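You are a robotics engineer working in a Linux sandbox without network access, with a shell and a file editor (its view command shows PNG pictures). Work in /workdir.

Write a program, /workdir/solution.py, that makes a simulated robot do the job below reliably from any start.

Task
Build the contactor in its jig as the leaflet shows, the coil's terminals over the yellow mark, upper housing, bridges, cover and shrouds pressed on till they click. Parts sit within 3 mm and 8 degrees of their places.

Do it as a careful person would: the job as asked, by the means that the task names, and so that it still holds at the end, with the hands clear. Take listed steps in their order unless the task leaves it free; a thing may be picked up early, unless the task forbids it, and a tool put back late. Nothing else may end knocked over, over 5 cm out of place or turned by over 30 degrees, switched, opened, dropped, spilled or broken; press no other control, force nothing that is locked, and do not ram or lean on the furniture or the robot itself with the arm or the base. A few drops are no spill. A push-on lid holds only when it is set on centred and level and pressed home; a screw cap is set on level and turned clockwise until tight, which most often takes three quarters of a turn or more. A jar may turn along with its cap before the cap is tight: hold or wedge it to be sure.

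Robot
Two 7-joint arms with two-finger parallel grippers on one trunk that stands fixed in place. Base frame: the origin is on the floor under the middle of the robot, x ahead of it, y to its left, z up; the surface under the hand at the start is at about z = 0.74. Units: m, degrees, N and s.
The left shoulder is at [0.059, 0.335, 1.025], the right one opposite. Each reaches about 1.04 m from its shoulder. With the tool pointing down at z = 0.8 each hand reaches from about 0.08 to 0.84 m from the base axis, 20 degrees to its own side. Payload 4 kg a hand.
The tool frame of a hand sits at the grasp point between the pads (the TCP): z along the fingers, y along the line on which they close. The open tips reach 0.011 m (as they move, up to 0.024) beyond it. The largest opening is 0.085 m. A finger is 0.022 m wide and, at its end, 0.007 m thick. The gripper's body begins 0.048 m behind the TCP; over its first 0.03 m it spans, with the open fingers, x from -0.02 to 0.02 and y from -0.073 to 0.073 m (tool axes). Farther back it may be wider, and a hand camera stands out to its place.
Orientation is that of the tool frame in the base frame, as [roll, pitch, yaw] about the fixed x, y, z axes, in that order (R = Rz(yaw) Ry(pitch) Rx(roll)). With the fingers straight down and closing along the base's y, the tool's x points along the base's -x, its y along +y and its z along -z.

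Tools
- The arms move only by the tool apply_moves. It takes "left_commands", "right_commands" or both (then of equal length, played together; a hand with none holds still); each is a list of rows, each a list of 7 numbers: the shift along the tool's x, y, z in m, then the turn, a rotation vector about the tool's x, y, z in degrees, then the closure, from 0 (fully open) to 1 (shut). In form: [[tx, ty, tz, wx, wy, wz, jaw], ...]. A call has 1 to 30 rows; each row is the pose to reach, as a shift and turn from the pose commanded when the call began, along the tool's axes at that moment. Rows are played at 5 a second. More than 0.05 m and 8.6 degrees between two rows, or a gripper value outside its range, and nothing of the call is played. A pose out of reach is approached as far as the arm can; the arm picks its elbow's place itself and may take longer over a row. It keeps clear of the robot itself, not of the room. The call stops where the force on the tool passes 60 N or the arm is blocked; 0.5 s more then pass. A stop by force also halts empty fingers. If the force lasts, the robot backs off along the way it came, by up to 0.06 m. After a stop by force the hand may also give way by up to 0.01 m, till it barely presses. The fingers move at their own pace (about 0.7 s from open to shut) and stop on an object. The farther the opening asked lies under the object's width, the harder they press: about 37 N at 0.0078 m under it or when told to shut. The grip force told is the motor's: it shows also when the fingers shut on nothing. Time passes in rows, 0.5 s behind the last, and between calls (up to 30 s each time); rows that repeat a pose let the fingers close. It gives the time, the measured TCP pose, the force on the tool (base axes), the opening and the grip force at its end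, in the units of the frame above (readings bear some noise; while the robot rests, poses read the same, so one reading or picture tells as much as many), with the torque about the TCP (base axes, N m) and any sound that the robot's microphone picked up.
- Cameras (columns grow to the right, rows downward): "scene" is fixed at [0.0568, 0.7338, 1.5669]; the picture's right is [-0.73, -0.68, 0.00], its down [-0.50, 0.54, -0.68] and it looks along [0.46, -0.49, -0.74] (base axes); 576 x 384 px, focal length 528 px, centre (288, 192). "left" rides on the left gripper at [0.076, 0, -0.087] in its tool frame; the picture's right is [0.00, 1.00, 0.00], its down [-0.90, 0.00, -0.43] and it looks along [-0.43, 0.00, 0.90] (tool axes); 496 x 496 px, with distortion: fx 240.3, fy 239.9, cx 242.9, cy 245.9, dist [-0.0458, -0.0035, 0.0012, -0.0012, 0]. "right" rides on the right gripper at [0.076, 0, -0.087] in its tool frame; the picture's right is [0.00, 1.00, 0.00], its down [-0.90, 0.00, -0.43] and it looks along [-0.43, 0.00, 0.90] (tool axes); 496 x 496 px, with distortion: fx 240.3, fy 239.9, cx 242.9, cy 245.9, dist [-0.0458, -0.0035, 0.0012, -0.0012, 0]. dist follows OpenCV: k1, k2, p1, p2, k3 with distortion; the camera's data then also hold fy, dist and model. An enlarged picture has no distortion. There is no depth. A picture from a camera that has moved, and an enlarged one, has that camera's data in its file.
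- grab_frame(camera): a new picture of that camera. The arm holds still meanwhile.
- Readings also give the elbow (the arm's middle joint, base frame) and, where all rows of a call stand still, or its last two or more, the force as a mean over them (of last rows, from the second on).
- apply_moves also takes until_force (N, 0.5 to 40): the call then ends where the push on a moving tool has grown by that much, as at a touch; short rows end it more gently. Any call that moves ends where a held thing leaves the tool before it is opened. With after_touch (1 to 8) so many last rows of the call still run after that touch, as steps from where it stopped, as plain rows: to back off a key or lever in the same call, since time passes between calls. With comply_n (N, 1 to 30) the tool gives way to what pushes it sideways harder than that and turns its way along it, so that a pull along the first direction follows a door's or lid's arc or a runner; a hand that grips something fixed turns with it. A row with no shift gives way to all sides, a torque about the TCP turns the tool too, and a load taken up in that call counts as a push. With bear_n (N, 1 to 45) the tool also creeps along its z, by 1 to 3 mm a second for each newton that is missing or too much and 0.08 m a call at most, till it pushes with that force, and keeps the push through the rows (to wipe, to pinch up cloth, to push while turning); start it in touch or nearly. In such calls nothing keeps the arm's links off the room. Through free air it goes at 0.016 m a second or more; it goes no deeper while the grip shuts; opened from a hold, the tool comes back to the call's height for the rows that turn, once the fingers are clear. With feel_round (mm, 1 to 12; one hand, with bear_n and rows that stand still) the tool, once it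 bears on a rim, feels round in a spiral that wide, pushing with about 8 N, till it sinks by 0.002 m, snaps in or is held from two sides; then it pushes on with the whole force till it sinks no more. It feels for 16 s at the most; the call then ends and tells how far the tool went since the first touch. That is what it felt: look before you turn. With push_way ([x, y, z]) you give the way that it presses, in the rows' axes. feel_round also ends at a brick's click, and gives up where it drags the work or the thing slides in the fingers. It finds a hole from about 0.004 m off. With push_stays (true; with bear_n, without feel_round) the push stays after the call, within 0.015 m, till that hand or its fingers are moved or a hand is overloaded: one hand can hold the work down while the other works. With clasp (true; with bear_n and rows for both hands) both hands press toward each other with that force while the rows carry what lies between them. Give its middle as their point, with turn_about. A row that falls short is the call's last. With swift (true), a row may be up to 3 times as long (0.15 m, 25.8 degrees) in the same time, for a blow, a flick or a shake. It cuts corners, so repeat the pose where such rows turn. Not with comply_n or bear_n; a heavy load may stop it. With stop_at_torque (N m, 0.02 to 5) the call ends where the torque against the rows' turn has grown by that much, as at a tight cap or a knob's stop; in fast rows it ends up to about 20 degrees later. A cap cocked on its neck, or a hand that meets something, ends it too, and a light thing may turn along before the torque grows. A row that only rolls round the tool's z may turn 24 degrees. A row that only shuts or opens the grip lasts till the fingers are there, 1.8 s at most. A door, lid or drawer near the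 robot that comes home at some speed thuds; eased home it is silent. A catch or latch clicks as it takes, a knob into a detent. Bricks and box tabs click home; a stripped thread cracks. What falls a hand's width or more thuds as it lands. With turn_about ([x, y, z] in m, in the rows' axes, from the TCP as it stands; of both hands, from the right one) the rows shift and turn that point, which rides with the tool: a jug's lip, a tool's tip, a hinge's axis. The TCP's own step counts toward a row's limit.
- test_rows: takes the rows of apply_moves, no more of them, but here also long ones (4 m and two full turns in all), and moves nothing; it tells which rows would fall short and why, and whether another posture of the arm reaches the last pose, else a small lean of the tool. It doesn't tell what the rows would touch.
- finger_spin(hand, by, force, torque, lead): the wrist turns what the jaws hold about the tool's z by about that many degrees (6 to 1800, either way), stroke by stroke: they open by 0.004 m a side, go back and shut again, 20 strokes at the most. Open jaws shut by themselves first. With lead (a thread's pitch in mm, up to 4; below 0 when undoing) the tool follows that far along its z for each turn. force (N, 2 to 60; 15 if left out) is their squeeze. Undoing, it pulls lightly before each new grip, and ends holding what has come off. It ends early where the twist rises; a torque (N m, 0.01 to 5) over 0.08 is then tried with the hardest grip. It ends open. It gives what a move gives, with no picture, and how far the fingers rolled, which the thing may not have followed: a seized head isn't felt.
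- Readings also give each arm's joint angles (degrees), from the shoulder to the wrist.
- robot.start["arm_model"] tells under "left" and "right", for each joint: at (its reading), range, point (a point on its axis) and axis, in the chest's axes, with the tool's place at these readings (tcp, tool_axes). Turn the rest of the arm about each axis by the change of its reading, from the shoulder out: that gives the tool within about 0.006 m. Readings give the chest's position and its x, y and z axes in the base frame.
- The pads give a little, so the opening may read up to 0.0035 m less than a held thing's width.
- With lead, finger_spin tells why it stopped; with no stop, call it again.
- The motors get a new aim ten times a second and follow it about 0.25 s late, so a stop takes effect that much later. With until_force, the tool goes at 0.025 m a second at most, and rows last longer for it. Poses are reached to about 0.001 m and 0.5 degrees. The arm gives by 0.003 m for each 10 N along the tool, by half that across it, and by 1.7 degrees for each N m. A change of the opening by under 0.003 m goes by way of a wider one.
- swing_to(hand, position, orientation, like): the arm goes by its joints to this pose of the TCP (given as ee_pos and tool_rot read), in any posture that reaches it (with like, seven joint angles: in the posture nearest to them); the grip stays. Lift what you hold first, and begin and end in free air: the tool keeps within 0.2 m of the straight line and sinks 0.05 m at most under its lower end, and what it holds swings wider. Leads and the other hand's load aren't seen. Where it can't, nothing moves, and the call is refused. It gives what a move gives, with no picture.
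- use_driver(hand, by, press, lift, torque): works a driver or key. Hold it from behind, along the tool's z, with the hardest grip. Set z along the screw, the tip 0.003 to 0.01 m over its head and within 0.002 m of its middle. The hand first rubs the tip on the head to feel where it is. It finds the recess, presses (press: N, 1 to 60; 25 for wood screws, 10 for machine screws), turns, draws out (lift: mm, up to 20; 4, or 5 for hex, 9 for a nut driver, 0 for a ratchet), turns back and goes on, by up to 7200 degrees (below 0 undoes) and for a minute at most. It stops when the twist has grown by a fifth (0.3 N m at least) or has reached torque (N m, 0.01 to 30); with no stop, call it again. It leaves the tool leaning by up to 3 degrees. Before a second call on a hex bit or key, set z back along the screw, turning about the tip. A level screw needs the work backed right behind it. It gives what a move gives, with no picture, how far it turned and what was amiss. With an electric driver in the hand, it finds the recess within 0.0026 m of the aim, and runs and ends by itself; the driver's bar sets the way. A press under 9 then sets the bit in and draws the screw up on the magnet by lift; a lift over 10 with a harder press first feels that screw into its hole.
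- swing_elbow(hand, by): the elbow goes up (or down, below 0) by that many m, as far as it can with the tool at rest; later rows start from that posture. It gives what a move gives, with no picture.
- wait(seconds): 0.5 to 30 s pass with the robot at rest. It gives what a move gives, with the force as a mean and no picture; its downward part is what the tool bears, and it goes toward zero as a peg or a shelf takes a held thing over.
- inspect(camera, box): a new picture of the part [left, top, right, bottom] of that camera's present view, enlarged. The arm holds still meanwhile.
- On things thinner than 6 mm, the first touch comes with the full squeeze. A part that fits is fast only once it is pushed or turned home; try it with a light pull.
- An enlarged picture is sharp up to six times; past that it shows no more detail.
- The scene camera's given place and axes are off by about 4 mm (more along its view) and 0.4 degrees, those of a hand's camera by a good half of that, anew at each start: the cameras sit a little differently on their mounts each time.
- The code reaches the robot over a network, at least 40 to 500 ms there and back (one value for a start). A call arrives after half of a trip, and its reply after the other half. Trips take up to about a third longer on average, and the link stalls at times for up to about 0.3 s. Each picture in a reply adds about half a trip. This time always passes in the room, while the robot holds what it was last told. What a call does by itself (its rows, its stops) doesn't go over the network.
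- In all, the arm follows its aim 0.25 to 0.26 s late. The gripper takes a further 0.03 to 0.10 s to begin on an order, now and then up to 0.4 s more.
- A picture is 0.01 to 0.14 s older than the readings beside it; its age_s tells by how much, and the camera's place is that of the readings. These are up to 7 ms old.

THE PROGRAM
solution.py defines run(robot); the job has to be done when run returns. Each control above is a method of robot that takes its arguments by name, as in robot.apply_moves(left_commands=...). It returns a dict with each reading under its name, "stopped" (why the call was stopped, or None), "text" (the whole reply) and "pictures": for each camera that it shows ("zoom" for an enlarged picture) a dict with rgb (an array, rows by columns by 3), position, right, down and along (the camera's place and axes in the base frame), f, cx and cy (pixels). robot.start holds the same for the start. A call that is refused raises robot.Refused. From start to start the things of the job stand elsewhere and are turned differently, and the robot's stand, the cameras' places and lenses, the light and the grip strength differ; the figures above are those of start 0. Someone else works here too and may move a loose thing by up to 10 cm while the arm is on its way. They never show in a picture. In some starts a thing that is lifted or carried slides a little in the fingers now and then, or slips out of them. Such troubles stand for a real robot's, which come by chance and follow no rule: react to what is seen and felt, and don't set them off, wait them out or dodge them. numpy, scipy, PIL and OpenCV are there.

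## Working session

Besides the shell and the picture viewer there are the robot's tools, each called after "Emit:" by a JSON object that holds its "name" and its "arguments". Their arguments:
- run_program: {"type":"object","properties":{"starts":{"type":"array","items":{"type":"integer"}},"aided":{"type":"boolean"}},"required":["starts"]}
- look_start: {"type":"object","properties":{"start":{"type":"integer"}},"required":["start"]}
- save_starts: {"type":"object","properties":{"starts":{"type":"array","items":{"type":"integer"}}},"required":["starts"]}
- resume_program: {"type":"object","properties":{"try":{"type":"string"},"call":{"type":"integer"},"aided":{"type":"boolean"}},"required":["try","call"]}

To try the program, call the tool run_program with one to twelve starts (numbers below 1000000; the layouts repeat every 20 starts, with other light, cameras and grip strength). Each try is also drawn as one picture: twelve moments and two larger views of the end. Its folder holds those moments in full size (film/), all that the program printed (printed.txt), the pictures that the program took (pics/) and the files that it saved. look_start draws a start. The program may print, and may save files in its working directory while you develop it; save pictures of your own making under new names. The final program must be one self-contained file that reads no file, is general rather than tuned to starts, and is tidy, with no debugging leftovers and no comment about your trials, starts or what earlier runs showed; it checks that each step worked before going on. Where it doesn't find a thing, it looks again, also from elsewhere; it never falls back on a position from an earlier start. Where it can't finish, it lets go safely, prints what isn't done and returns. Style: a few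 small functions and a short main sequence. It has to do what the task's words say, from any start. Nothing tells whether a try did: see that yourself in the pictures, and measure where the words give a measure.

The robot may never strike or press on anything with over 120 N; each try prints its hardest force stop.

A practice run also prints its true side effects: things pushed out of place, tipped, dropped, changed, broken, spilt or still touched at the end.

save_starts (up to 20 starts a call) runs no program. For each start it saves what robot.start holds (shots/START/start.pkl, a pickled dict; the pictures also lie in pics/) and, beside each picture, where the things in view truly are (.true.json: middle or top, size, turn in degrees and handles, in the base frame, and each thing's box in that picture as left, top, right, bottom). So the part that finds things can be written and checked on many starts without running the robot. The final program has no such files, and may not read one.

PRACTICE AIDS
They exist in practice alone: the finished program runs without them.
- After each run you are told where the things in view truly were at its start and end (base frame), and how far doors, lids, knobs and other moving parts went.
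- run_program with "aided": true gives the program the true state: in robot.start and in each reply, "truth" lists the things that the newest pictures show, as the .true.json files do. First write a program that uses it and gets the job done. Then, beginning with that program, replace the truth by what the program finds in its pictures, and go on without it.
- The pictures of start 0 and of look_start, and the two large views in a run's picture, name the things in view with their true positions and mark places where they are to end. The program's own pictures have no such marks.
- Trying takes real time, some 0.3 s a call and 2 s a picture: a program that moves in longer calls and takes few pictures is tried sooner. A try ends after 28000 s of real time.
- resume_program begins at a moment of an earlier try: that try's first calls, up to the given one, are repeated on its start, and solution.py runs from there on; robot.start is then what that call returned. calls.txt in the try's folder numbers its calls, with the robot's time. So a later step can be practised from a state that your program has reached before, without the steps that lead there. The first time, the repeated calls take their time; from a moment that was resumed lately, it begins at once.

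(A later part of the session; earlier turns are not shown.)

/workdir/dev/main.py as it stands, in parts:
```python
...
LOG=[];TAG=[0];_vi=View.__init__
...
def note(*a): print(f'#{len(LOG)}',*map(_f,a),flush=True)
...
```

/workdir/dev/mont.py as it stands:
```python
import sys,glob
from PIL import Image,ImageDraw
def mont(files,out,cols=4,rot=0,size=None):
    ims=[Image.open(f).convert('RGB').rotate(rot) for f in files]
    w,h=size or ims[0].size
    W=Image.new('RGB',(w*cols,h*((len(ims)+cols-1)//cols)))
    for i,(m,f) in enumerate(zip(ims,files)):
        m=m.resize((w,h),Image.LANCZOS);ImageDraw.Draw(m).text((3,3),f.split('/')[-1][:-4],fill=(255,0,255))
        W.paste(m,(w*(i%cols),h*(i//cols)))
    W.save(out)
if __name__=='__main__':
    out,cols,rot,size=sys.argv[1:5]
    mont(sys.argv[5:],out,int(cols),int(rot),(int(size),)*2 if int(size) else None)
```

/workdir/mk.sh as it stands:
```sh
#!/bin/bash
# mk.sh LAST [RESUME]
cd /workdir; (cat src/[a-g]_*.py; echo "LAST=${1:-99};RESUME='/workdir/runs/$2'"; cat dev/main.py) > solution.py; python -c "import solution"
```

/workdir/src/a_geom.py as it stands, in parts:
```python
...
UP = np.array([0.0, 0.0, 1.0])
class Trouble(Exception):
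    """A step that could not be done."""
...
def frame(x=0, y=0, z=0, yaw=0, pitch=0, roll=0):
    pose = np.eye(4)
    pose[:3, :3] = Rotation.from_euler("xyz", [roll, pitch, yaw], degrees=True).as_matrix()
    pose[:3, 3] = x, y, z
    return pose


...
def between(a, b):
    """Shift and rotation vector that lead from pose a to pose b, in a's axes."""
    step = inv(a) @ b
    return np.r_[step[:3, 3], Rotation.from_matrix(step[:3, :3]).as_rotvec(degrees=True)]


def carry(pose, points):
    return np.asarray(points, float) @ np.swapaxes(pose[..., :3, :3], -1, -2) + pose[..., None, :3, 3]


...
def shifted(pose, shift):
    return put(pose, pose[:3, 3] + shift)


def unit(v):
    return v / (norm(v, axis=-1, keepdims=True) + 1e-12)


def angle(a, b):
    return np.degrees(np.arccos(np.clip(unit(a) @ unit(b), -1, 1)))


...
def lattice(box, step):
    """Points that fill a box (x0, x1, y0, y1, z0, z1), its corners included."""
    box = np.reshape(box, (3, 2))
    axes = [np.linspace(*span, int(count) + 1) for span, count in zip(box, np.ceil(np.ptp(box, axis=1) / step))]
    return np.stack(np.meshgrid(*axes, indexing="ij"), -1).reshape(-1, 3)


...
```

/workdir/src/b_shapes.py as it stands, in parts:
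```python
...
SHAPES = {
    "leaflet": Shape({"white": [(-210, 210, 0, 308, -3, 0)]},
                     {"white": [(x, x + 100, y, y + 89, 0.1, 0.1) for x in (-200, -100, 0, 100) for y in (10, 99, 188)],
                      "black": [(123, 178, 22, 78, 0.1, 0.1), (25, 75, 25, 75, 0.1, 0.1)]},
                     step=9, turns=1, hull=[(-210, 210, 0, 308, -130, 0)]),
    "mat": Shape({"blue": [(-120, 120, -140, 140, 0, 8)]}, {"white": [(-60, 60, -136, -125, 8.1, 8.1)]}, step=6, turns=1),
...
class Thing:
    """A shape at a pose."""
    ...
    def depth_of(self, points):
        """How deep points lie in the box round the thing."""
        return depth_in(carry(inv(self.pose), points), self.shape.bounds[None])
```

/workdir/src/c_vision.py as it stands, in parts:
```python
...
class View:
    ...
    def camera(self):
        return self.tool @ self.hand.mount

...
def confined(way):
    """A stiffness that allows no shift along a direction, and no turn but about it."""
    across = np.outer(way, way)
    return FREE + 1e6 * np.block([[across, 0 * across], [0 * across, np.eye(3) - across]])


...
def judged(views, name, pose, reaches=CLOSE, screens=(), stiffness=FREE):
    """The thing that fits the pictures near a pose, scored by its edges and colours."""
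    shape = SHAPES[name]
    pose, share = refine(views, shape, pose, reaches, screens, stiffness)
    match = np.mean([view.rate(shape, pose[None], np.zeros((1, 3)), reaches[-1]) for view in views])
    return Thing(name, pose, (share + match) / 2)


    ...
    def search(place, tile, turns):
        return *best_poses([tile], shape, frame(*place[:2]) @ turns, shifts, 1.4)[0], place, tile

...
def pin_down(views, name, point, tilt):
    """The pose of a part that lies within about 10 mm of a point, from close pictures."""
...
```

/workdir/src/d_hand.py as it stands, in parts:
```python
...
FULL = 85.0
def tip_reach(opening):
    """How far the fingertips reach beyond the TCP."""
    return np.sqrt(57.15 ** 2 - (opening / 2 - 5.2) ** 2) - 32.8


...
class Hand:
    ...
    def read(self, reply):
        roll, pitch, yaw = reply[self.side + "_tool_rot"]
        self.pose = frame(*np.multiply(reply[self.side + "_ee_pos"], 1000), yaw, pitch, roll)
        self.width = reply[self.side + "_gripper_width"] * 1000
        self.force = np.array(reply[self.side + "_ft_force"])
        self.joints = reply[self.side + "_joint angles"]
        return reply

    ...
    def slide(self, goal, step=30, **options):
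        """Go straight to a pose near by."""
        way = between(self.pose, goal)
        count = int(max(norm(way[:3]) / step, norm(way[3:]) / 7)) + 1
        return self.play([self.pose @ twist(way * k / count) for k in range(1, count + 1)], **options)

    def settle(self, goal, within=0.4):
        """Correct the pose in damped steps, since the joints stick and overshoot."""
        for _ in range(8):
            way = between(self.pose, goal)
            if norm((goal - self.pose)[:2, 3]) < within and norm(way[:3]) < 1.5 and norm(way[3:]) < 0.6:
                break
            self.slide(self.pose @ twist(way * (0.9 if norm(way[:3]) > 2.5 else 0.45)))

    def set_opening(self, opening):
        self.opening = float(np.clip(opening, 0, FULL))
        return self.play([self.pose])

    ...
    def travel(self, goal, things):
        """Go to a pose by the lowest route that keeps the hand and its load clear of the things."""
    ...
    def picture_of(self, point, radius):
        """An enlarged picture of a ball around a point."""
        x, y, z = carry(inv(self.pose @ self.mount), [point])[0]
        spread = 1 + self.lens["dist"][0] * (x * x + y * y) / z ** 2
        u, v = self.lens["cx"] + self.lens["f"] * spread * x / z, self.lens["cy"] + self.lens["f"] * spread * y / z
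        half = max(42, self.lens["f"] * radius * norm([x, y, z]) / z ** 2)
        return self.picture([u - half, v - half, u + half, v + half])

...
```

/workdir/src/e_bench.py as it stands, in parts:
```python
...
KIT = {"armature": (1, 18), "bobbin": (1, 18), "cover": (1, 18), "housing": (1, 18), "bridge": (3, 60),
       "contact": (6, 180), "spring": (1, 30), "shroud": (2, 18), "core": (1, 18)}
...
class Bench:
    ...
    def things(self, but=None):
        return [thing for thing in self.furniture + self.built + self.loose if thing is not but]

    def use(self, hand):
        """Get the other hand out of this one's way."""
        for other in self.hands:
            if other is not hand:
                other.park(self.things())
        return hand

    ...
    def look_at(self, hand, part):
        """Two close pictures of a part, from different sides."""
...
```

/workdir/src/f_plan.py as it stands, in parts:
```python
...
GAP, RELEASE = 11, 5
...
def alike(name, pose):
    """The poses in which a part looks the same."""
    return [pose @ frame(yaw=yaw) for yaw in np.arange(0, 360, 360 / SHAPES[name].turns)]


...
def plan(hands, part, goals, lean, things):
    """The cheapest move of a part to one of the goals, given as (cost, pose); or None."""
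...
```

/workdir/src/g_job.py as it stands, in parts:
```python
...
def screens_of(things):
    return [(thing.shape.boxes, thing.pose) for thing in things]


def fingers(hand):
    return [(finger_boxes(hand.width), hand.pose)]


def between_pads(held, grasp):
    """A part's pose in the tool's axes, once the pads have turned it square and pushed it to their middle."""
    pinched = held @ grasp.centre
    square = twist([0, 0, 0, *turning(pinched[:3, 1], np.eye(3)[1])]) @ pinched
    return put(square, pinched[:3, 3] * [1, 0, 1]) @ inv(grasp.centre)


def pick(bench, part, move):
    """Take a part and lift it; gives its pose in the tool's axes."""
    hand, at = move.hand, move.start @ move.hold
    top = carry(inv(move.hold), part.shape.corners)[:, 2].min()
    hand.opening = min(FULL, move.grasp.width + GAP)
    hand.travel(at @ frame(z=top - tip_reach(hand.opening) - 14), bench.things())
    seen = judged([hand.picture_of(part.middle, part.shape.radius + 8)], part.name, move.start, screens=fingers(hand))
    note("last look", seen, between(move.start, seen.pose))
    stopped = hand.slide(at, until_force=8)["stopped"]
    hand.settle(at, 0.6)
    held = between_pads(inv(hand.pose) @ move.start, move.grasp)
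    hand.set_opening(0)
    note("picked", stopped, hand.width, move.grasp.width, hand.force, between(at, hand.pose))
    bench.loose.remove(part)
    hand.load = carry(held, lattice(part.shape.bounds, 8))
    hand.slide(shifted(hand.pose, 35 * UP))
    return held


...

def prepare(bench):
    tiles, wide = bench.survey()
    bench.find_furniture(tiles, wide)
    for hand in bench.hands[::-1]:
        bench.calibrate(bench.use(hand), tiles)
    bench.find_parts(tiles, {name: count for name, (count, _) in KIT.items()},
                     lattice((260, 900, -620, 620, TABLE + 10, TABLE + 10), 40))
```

View /workdir/pics/m.png

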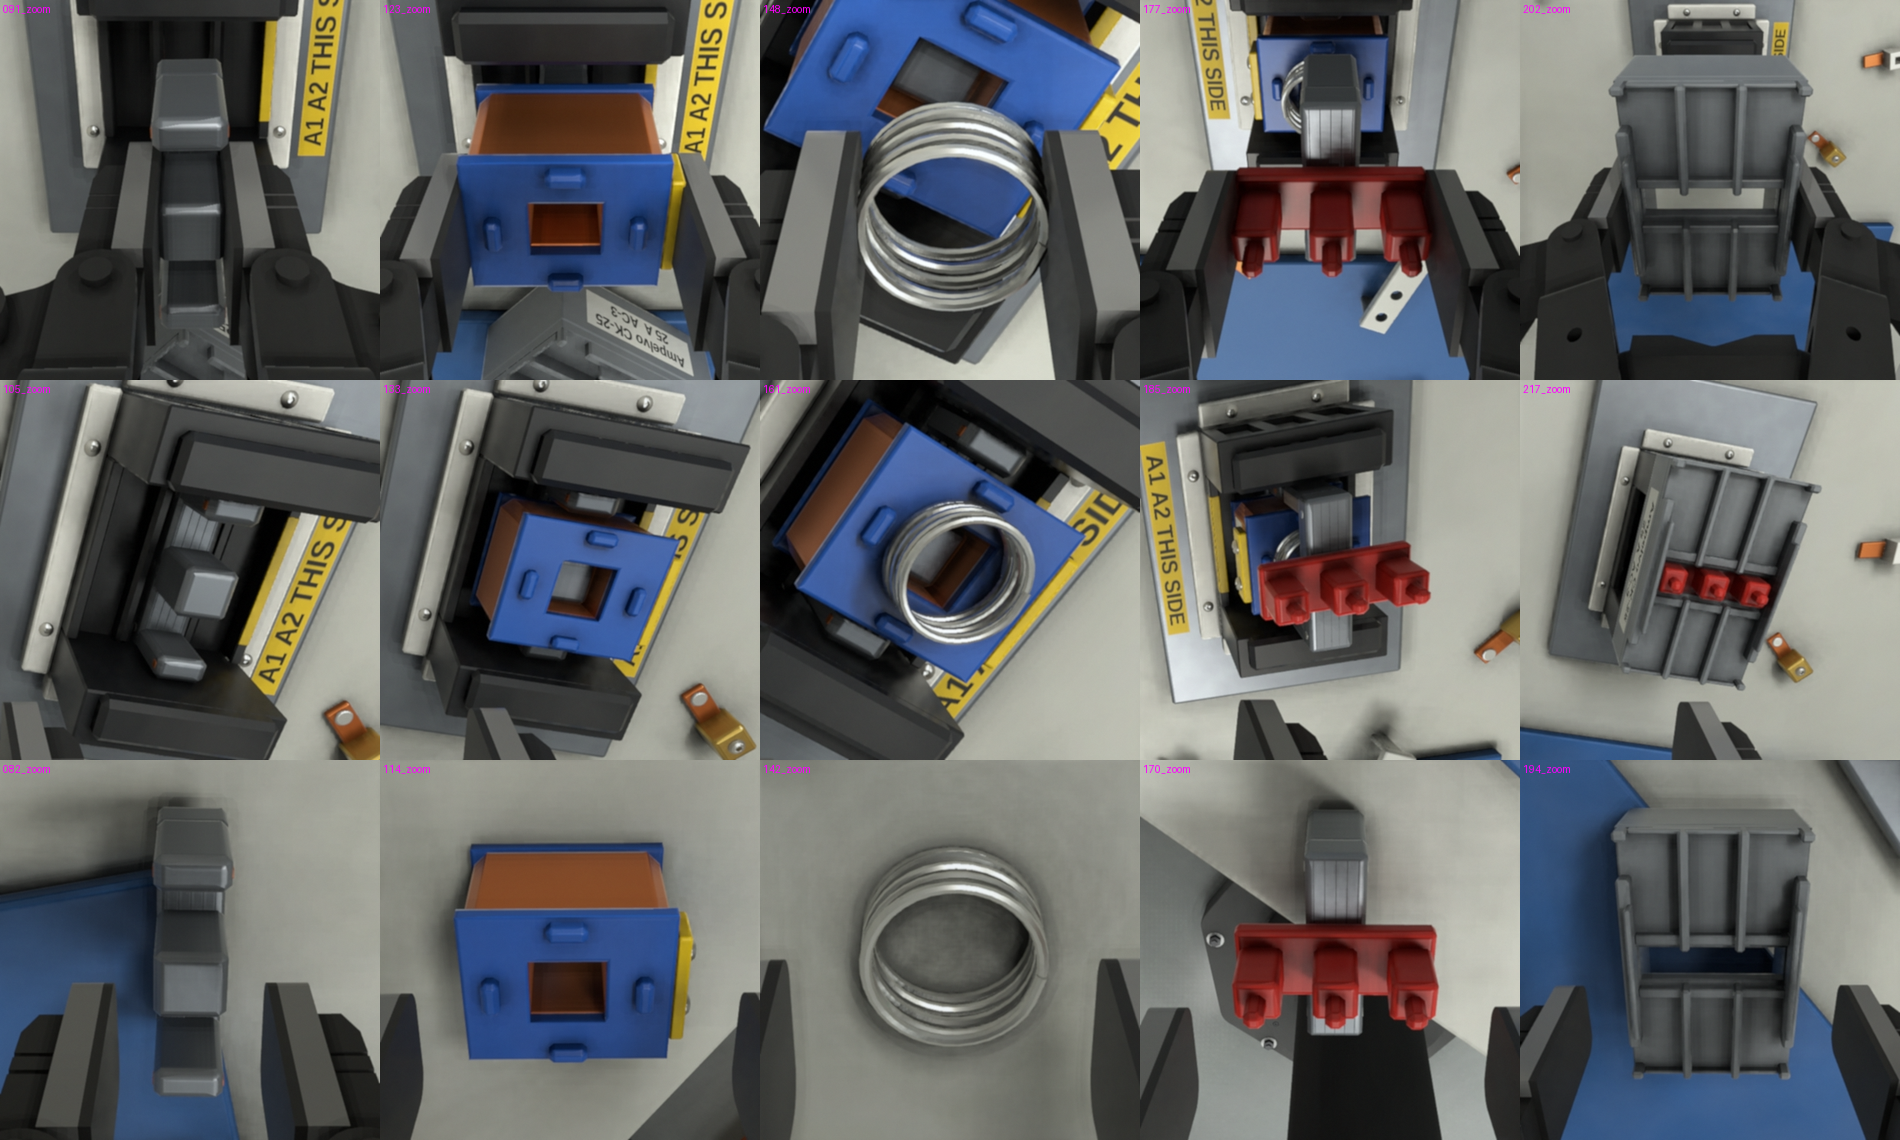

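```bash
cd /workdir && python - <<'E'
s=open('src/g_job.py').read()
a=s.index('def pick');b=s.index('def prepare')
s=s[:a]+'''def aside(view, a, b):
    """How far apart two things' middles are across a view."""
    return norm(np.cross(a.middle - b.middle, unit(a.middle - view.camera[:3, 3])))


def let_go(hand):
    """Open the fingers a little and draw them back."""
    hand.set_opening(hand.width + RELEASE)
    hand.load = np.zeros((0, 3))
    hand.slide(hand.pose @ frame(z=-40))


def pick(bench, part, move):
    """Take a part and lift it; gives its pose in the tool's axes."""
    hand, at = bench.use(move.hand), move.start @ move.hold
    top = carry(inv(move.hold), part.shape.corners)[:, 2].min()
    hand.opening = min(FULL, move.grasp.width + GAP)
    hand.travel(at @ frame(z=top - tip_reach(hand.opening) - 14), bench.things())
    view = hand.picture_of(part.middle, part.shape.radius + 8)
    seen = judged([view], part.name, move.start, screens=fingers(hand))
    note("last look", seen.score, aside(view, seen, part))
    if seen.score < 0.3 or aside(view, seen, part) > 2:
        raise Trouble("the %s is no longer where it was" % part.name)
    stopped = hand.slide(at, until_force=8)["stopped"]
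    if not stopped:
        hand.settle(at, 0.6)
    held = between_pads(inv(hand.pose) @ move.start, move.grasp)
    if norm(between(at, hand.pose)[:3]) < 3:
        hand.set_opening(0)
    note("picked", stopped, hand.width, move.grasp.width, hand.force, between(at, hand.pose))
    if abs(hand.width - move.grasp.width) > 3.5:
        let_go(hand)
        raise Trouble("the fingers missed the %s" % part.name)
    bench.loose.remove(part)
    hand.load = carry(held, lattice(part.shape.bounds, 8))
    hand.slide(shifted(hand.pose, 35 * UP))
    return held


def in_hand(hand, name, held):
    """Where the part sits in the fingers now."""
    shape = SHAPES[name]
    view = hand.picture_of(carry(hand.pose @ held, [shape.middle])[0], shape.radius + 10)
    LOG[-1].update(held=held.tolist(), name=name)
    seen = judged([view], name, hand.pose @ held, screens=fingers(hand), stiffness=confined(held[1, :3]))
    mid = lambda p: carry(p, [shape.middle])[0]
    note("in hand", hand.width, round(seen.score, 2), aside(view, seen, Thing(name, hand.pose @ held)),
         mid(inv(hand.pose) @ seen.pose) - mid(held), between(hand.pose @ held, seen.pose)[3:])
    return held


def set_down(bench, name, move, held):
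    """Set the held part down on a mat."""
    hand = move.hand
    hand.travel(shifted(move.goal, 25 * UP) @ inv(held), bench.things())
    held = in_hand(hand, name, held)
    hand.slide(shifted(move.goal, -6 * UP) @ inv(held), until_force=3)
    note("set down", between(move.goal, hand.pose @ held), hand.force)
    bench.loose.append(Thing(name, hand.pose @ held))
    hand.set_opening(hand.width + GAP)
    let_go(hand)


def insert(bench, name, move, held, entry, push):
    hand, seat = move.hand, move.goal

    def above(height):
        return shifted(seat, height * UP) @ inv(held)

    hand.travel(above(entry + 14), bench.things())
    held = in_hand(hand, name, held)
    hand.settle(above(entry + 2), 0.3)
    note("hover", between(seat, hand.pose @ held))
    for force in (5, push) if push else (5,):
        reply = hand.slide(above(-3 - force / 3), until_force=force)
        note("down", force, reply["stopped"], between(seat, hand.pose @ held), hand.force, {k: v for k, v in reply.items() if "sound" in k or "hear" in k})
        if push and name != "bridge": note(reply["text"])
    let_go(hand)
    part = Thing(name, seat)
    views = bench.look_at(hand, part)
    seen = judged(views, name, seat, screens=screens_of(bench.built))
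    LOG[-1].update(seat=seat.tolist(), name=name)
    note("placed", seen.score, between(seat, seen.pose))
    bench.built.append(part)


def rests(bench, hand, part):
    """Ways to set a part down on a clear spot of a mat, upright or on the way there, as (cost, pose)."""
    spots = np.vstack([carry(mat.pose, lattice((-75, 75, -90, 95, 8, 8), 15)) for mat in bench.furniture[1:]])
    room = -np.max([thing.depth_of(spots) for thing in bench.things(but=part) if thing.name != "mat"], axis=0)
    far = np.maximum(norm(spots - hand.shoulder, axis=1), 620) + norm(spots - bench.built[0].middle, axis=1) / 4
    spot = spots[np.argmin(far / 5 - np.minimum(room, 70 + part.shape.radius))]
    tips = [frame(), frame(roll=20), frame(roll=-20), frame(pitch=20), frame(pitch=-20)]
    faces = [frame(), frame(roll=90), frame(roll=-90), frame(pitch=-90)] if part.tilt > 40 else [frame()]
    goals = []
    for face, tip, yaw in product(faces, tips if part.tilt > 25 else tips[:1], range(0, 360, 20)):
        pose = frame(yaw=yaw) @ tip @ face
        lowest = carry(pose, part.shape.corners)[:, 2].min()
        cost = angle(tip[:3, 2], UP) / 2 + (face[2, 2] < 0.5) * (60 + angle(pose[:3, 2], hand.shoulder - spot) / 4)
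        goals.append((cost, shifted(pose, spot - [*carry(pose, [part.shape.middle])[0, :2], lowest])))
    return goals


# The leaflet's steps: the part, its seat in the jig, how far it slides in, and the push that makes it click.
STEPS = [("core", frame(z=5.2), 45, 0), ("bobbin", frame(z=15.1), 21, 0), ("spring", frame(z=45), 3, 0),
         ("armature", frame(z=39), 18, 0), ("housing", frame(z=46), 46, 30),
         *(("contact", frame(35 * side, y, 76.6, 90 + 90 * side), 6, 0) for y in (-17, 17, 0) for side in (1, -1)),
         *(("bridge", frame(0, y, 84.3), 7, 20) for y in (-17, 17, 0)),
         ("cover", frame(z=83.2), 15, 30), *(("shroud", frame(35.3 * side, 0, 76.6), 12, 20) for side in (1, -1))]


def fit(bench, name, place, entry, push):
    seat = bench.built[0].pose @ place
    part = min((part for part in bench.loose if part.name == name), key=lambda part: norm(part.middle - seat[:3, 3]))
    for _ in range(4):
        hand = bench.use(min(bench.hands, key=lambda hand: norm(part.middle - hand.shoulder)))
        seen = pin_down(bench.look_at(hand, part), name, part.middle, max(KIT[name][1], 0))
        part.pose = seen.pose
        t0 = time.time()
        move = plan([hand], part, [(0, goal) for goal in alike(name, seat)], 25, bench.things(but=part))
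        direct = move is not None
        move = move or plan([hand], part, rests(bench, hand, part), 42, bench.things(but=part))
        note("plan", seen, direct, move and (move.hand.side, move.cost, move.grasp.width, carry(move.hold, [UP * tip_reach(move.grasp.width)]), angle(move.hold[:3, 2], -UP), angle(move.goal[:3, 2], UP)), time.time() - t0)
        held = pick(bench, part, move)
        if direct:
            return insert(bench, name, move, held, entry, push)
        set_down(bench, name, move, held)
        part = bench.loose[-1]


'''+s[b:]
open('src/g_job.py','w').write(s)
E
cat > callof.py <<'E'
import sys,re
run,k=sys.argv[1:3]
t=float(re.search(r'== step %s at clock ([\d.]+)'%k,open(f'/workdir/runs/{run}/printed.txt').read()).group(1))
L=[l.split() for l in open(f'/workdir/runs/{run}/calls.txt') if l[0].isdigit()]
print([l for l in L if abs(float(l[1])-t)<2.5], t)
E
python callof.py 010_start0 4; ./mk.sh 99 010_start0/state4.pkl
```

```text
[['159', '270.7', 's', 'apply_moves'], ['160', '270.8', 's', 'inspect'], ['161', '272.9', 's', 'apply_moves'], ['162', '273.0', 's', 'inspect']] 272.9
```

Emit:
{"name": "resume_program", "arguments": {"try": "010_start0", "call": 161, "aided": true}}

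```text
start 0: the program crashed; ended at 405 s after 78 calls; force stops 0; side effects: none; picture: runs/011_start0/film.png
truly, at the start (base frame, m): magnet core middle [0.689, 0.266, 0.763], turned 168.0 degrees; blue bobbin middle [0.406, 0.173, 0.756], turned -59.0 degrees; return spring middle [0.572, 0.586, 0.746], turned -179.0 degrees; red armature middle [0.365, 0.346, 0.766], turned -141.0 degrees; fixed contact middle [0.497, 0.182, 0.747], turned 140.0 degrees; fixed contact middle [0.388, -0.222, 0.747], turned -161.0 degrees; fixed contact middle [0.516, -0.324, 0.747], turned 144.0 degrees; fixed contact middle [0.697, 0.051, 0.747], turned 41.0 degrees; fixed contact middle [0.652, -0.216, 0.755], turned -167.0 degrees; fixed contact middle [0.432, 0.005, 0.755], turned 98.0 degrees; upper housing middle [0.574, 0.275, 0.768], turned 141.0 degrees; contact bridge middle [0.569, -0.228, 0.755], turned -36.0 degrees; contact bridge middle [0.46, 0.108, 0.747], turned 12.0 degrees; contact bridge middle [0.536, -0.007, 0.751], turned 144.0 degrees; arc cover middle [0.622, 0.518, 0.757], turned 9.0 degrees; terminal shroud middle [0.628, -0.02, 0.755], turned -26.0 degrees
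truly, at the end (base frame, m): magnet core middle [0.59, 0.124, 0.77], turned 90.0 degrees; blue bobbin middle [0.589, 0.124, 0.781], turned -90.0 degrees; return spring middle [0.59, 0.124, 0.801], turned -160.0 degrees; red armature middle [0.591, 0.124, 0.815], turned -90.0 degrees; fixed contact middle [0.497, 0.182, 0.747], turned 140.0 degrees; fixed contact middle [0.388, -0.222, 0.747], turned -161.0 degrees; fixed contact middle [0.516, -0.324, 0.747], turned 144.0 degrees; fixed contact middle [0.573, 0.098, 0.834], turned -89.0 degrees; fixed contact middle [0.652, -0.216, 0.755], turned -167.0 degrees; fixed contact middle [0.365, 0.068, 0.746], turned 34.0 degrees; upper housing middle [0.59, 0.125, 0.817], turned 90.0 degrees; contact bridge middle [0.569, -0.228, 0.755], turned -36.0 degrees; contact bridge middle [0.46, 0.108, 0.747], turned 12.0 degrees; contact bridge middle [0.536, -0.007, 0.751], turned 144.0 degrees; arc cover middle [0.622, 0.518, 0.757], turned 9.0 degrees; terminal shroud middle [0.628, -0.02, 0.755], turned -26.0 degrees
th: 0.0557 left_gripper_force: 36.7 left_joint angles: [6.7, 50.5, -27.7, 76.0, 24.6, 59.4, 51.6] left_elbow: [0.3848, 0.299, 1.294] right_ee_pos: [0.3285, -0.5405, 1.049] right_tool_rot: [180.0, -0.2, -30.2] right_ft_force: [0.1, -0.4, 0.3] right_wrist_torque: [-0.03, -0.01, 0.01] right_gripper_width: 0.0852 right_gripper_force: 0.1 right_joint angles: [-14.7, 4.9, 26.0, 101.3, -2.3, 74.1, 11.0] right_elbow: [0.0955, -0.3449, 1.446] left joints allow a turn about the tool's z of: [140.0, -280.0] chest position: [-0.0007, -0.0002, 1.0248] chest axes: [[1.0, 0.0, 0.0005], [0.0, 1.0, 0.0], [-0.0005, 0.0, 1.0]]
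#6 placed 0.58 [ 0.5  0.1 -0.8  0.2 -0.3  0. ]
== step 5 at clock 323.4
#8 plan <contact 0.44 (697.0 50.6 747.2) yaw -139.5 tilt 0.0> True (left 13.55 11.80 [[0.  0.  8.1]] 0.00 0.00) 1.12
#9 last look 0.51 0.05
#9 picked None 13.10 11.80 [-0.7  0.4  0.3] [ 0.5 -0.  -0.   0.  -0.1  0.3]
#10 in hand 12.90 0.58 0.33 [-0.5  0.   0.1] [ 0.  -0.3 -0. ]
#10 hover [-0.1 -0.1  8.  -0.1 -0.1 -0.1]
#10 down 5 stopped in row 1 (left hand): the force on the tool changed by as much as was asked; the commanded pose now lies on the row's line, as far along as the tool got [ 0.4  0.3 -0.9  0.1  0.   0.2] [ 1.2 -0.3  0.5] {}
#12 placed 0.57 [-0.1  0.2  0.2  2.2  0.3  0.6]
== step 6 at clock 369.6
#14 plan <contact 0.53 (431.7 5.2 755.0) yaw 91.1 tilt 90.0> False (left 37.89 11.80 [[2.9 0.  5.9]] 45.00 20.00) 1.24
#15 last look 0.55 0.33
#15 picked None 13.30 11.80 [ 0.4 -0.3 -0.2] [-0.1 -0.  -0.5 -0.1  0.1  0. ]
Traceback (most recent call last):
  File "solution.py", line 1071, in run
    dump(B,k,clock[0]);TAG[0]=k;fit(B,*STEPS[k])
                                ~~~^^^^^^^^^^^^^
  File "solution.py", line 1027, in fit
    set_down(bench, name, move, held)
    ~~~~~~~~^^^^^^^^^^^^^^^^^^^^^^^^^
  File "solution.py", line 955, in set_down
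    hand.travel(shifted(move.goal, 25 * UP) @ inv(held), bench.things())
    ~~~~~~~~~~~^^^^^^^^^^^^^^^^^^^^^^^^^^^^^^^^^^^^^^^^^^^^^^^^^^^^^^^^^
  File "solution.py", line 649, in travel
    raise Trouble("the %s hand did not get there (%s)" % (self.side, stopped))
<run_path>.Trouble: the left hand did not get there (stopped in row 10 (left hand): the held thing left the tool; the commanded pose is now the measured one)
```

```bash
cd /workdir && head -9 runs/011_start0/printed.txt | cut -c1-900; tail -8 runs/011_start0/calls.txt; ls runs/011_start0/film; F=($(ls runs/011_start0/pics/*zoom.png)); python dev/mont.py pics/m.png 4 0 400 ${F[9]} ${F[10]} ${F[12]} ${F[14]}
```

```text
== step 4 at clock 0
#2 plan <housing 0.58 (573.7 274.9 768.6) yaw -38.8 tilt 0.0> True (left 1.31 56.00 [[ 0.   0.  12.2]] 0.00 0.00) 2.47
#3 last look 0.53 0.27
#3 picked None 55.70 56.00 [-0.8  0.9 -0.2] [-0.3  0.2  0.2  0.   0.1 -0.2]
#4 in hand 55.70 0.44 0.97 [0.2 0.  1.3] [ 0.   0.4 -0. ]
#4 hover [-0.2  0.6 47.7 -0.1 -0.1 -0. ]
#4 down 5 stopped in row 2 (left hand): the force on the tool changed by as much as was asked; the commanded pose now lies on the row's line, as far along as the tool got [ 0.3 -0.1  0.5  0.1 -0.   0.1] [ 0.3  0.9 -0.1] {'heard': 'snap'}
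#4 clock: 316.1 left_ee_pos: [0.5898, 0.1251, 0.8279] left_tool_rot: [-179.9, 0.0, -89.7] left_ft_force: [0.3, 0.9, -0.1] left_wrist_torque: [-0.14, 0.15, 0.02] left_gripper_width: 0.0557 left_gripper_force: 36.5 left_joint angles: [6.7, 50.3, -27.7, 76.3, 24.6, 59.2, 51.4] left_elbow: [0.3771, 0.2996, 1.297] right_ee_pos: [0.329, -0.5406, 1.0489] right_tool_rot: [180.0, -0.1, -30.2] right_ft_force: [-0.5, 0.5, 0.4] right_wrist_torque: [-0.02, -0.01, 0.0] right_gripper_width: 0.0852 right_gripper_force: 0.0 right_joint angles: [-14.7, 4.9, 26.0, 101.3, -2.3, 74.1, 11.0] right_elbow: [0.0955, -0.3449, 1.446] left joints allow a turn about the tool's z of: [140.0, -280.0] chest position: [-0.0002, -0.0002, 1.0248] chest axes: [[1.0, 0.0, 0.0], [0.0, 1.0, 0.0], [0.0, 0.0, 1.0]] heard: snap stopped in row 2 (left hand): the force on the tool changed by as much as was asked; the commanded pos
#4 down 30 None [ 0.4  0.1  0.4  0.  -0.  -0. ] [-4.9  3.9 21.6] {}
232 393.7 s inspect
233 395.5 s apply_moves
234 396.3 s apply_moves
235 397.1 s apply_moves
236 398.1 s apply_moves
237 399.1 s apply_moves
238 401.7 s apply_moves
239 404.9 s swing_elbow
00_0s.png
01_19s.png
02_41s.png
03_78s.png
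04_102s.png
05_151s.png
06_170s.png
07_201s.png
08_241s.png
09_294s.png
10_345s.png
11_405s.png
```

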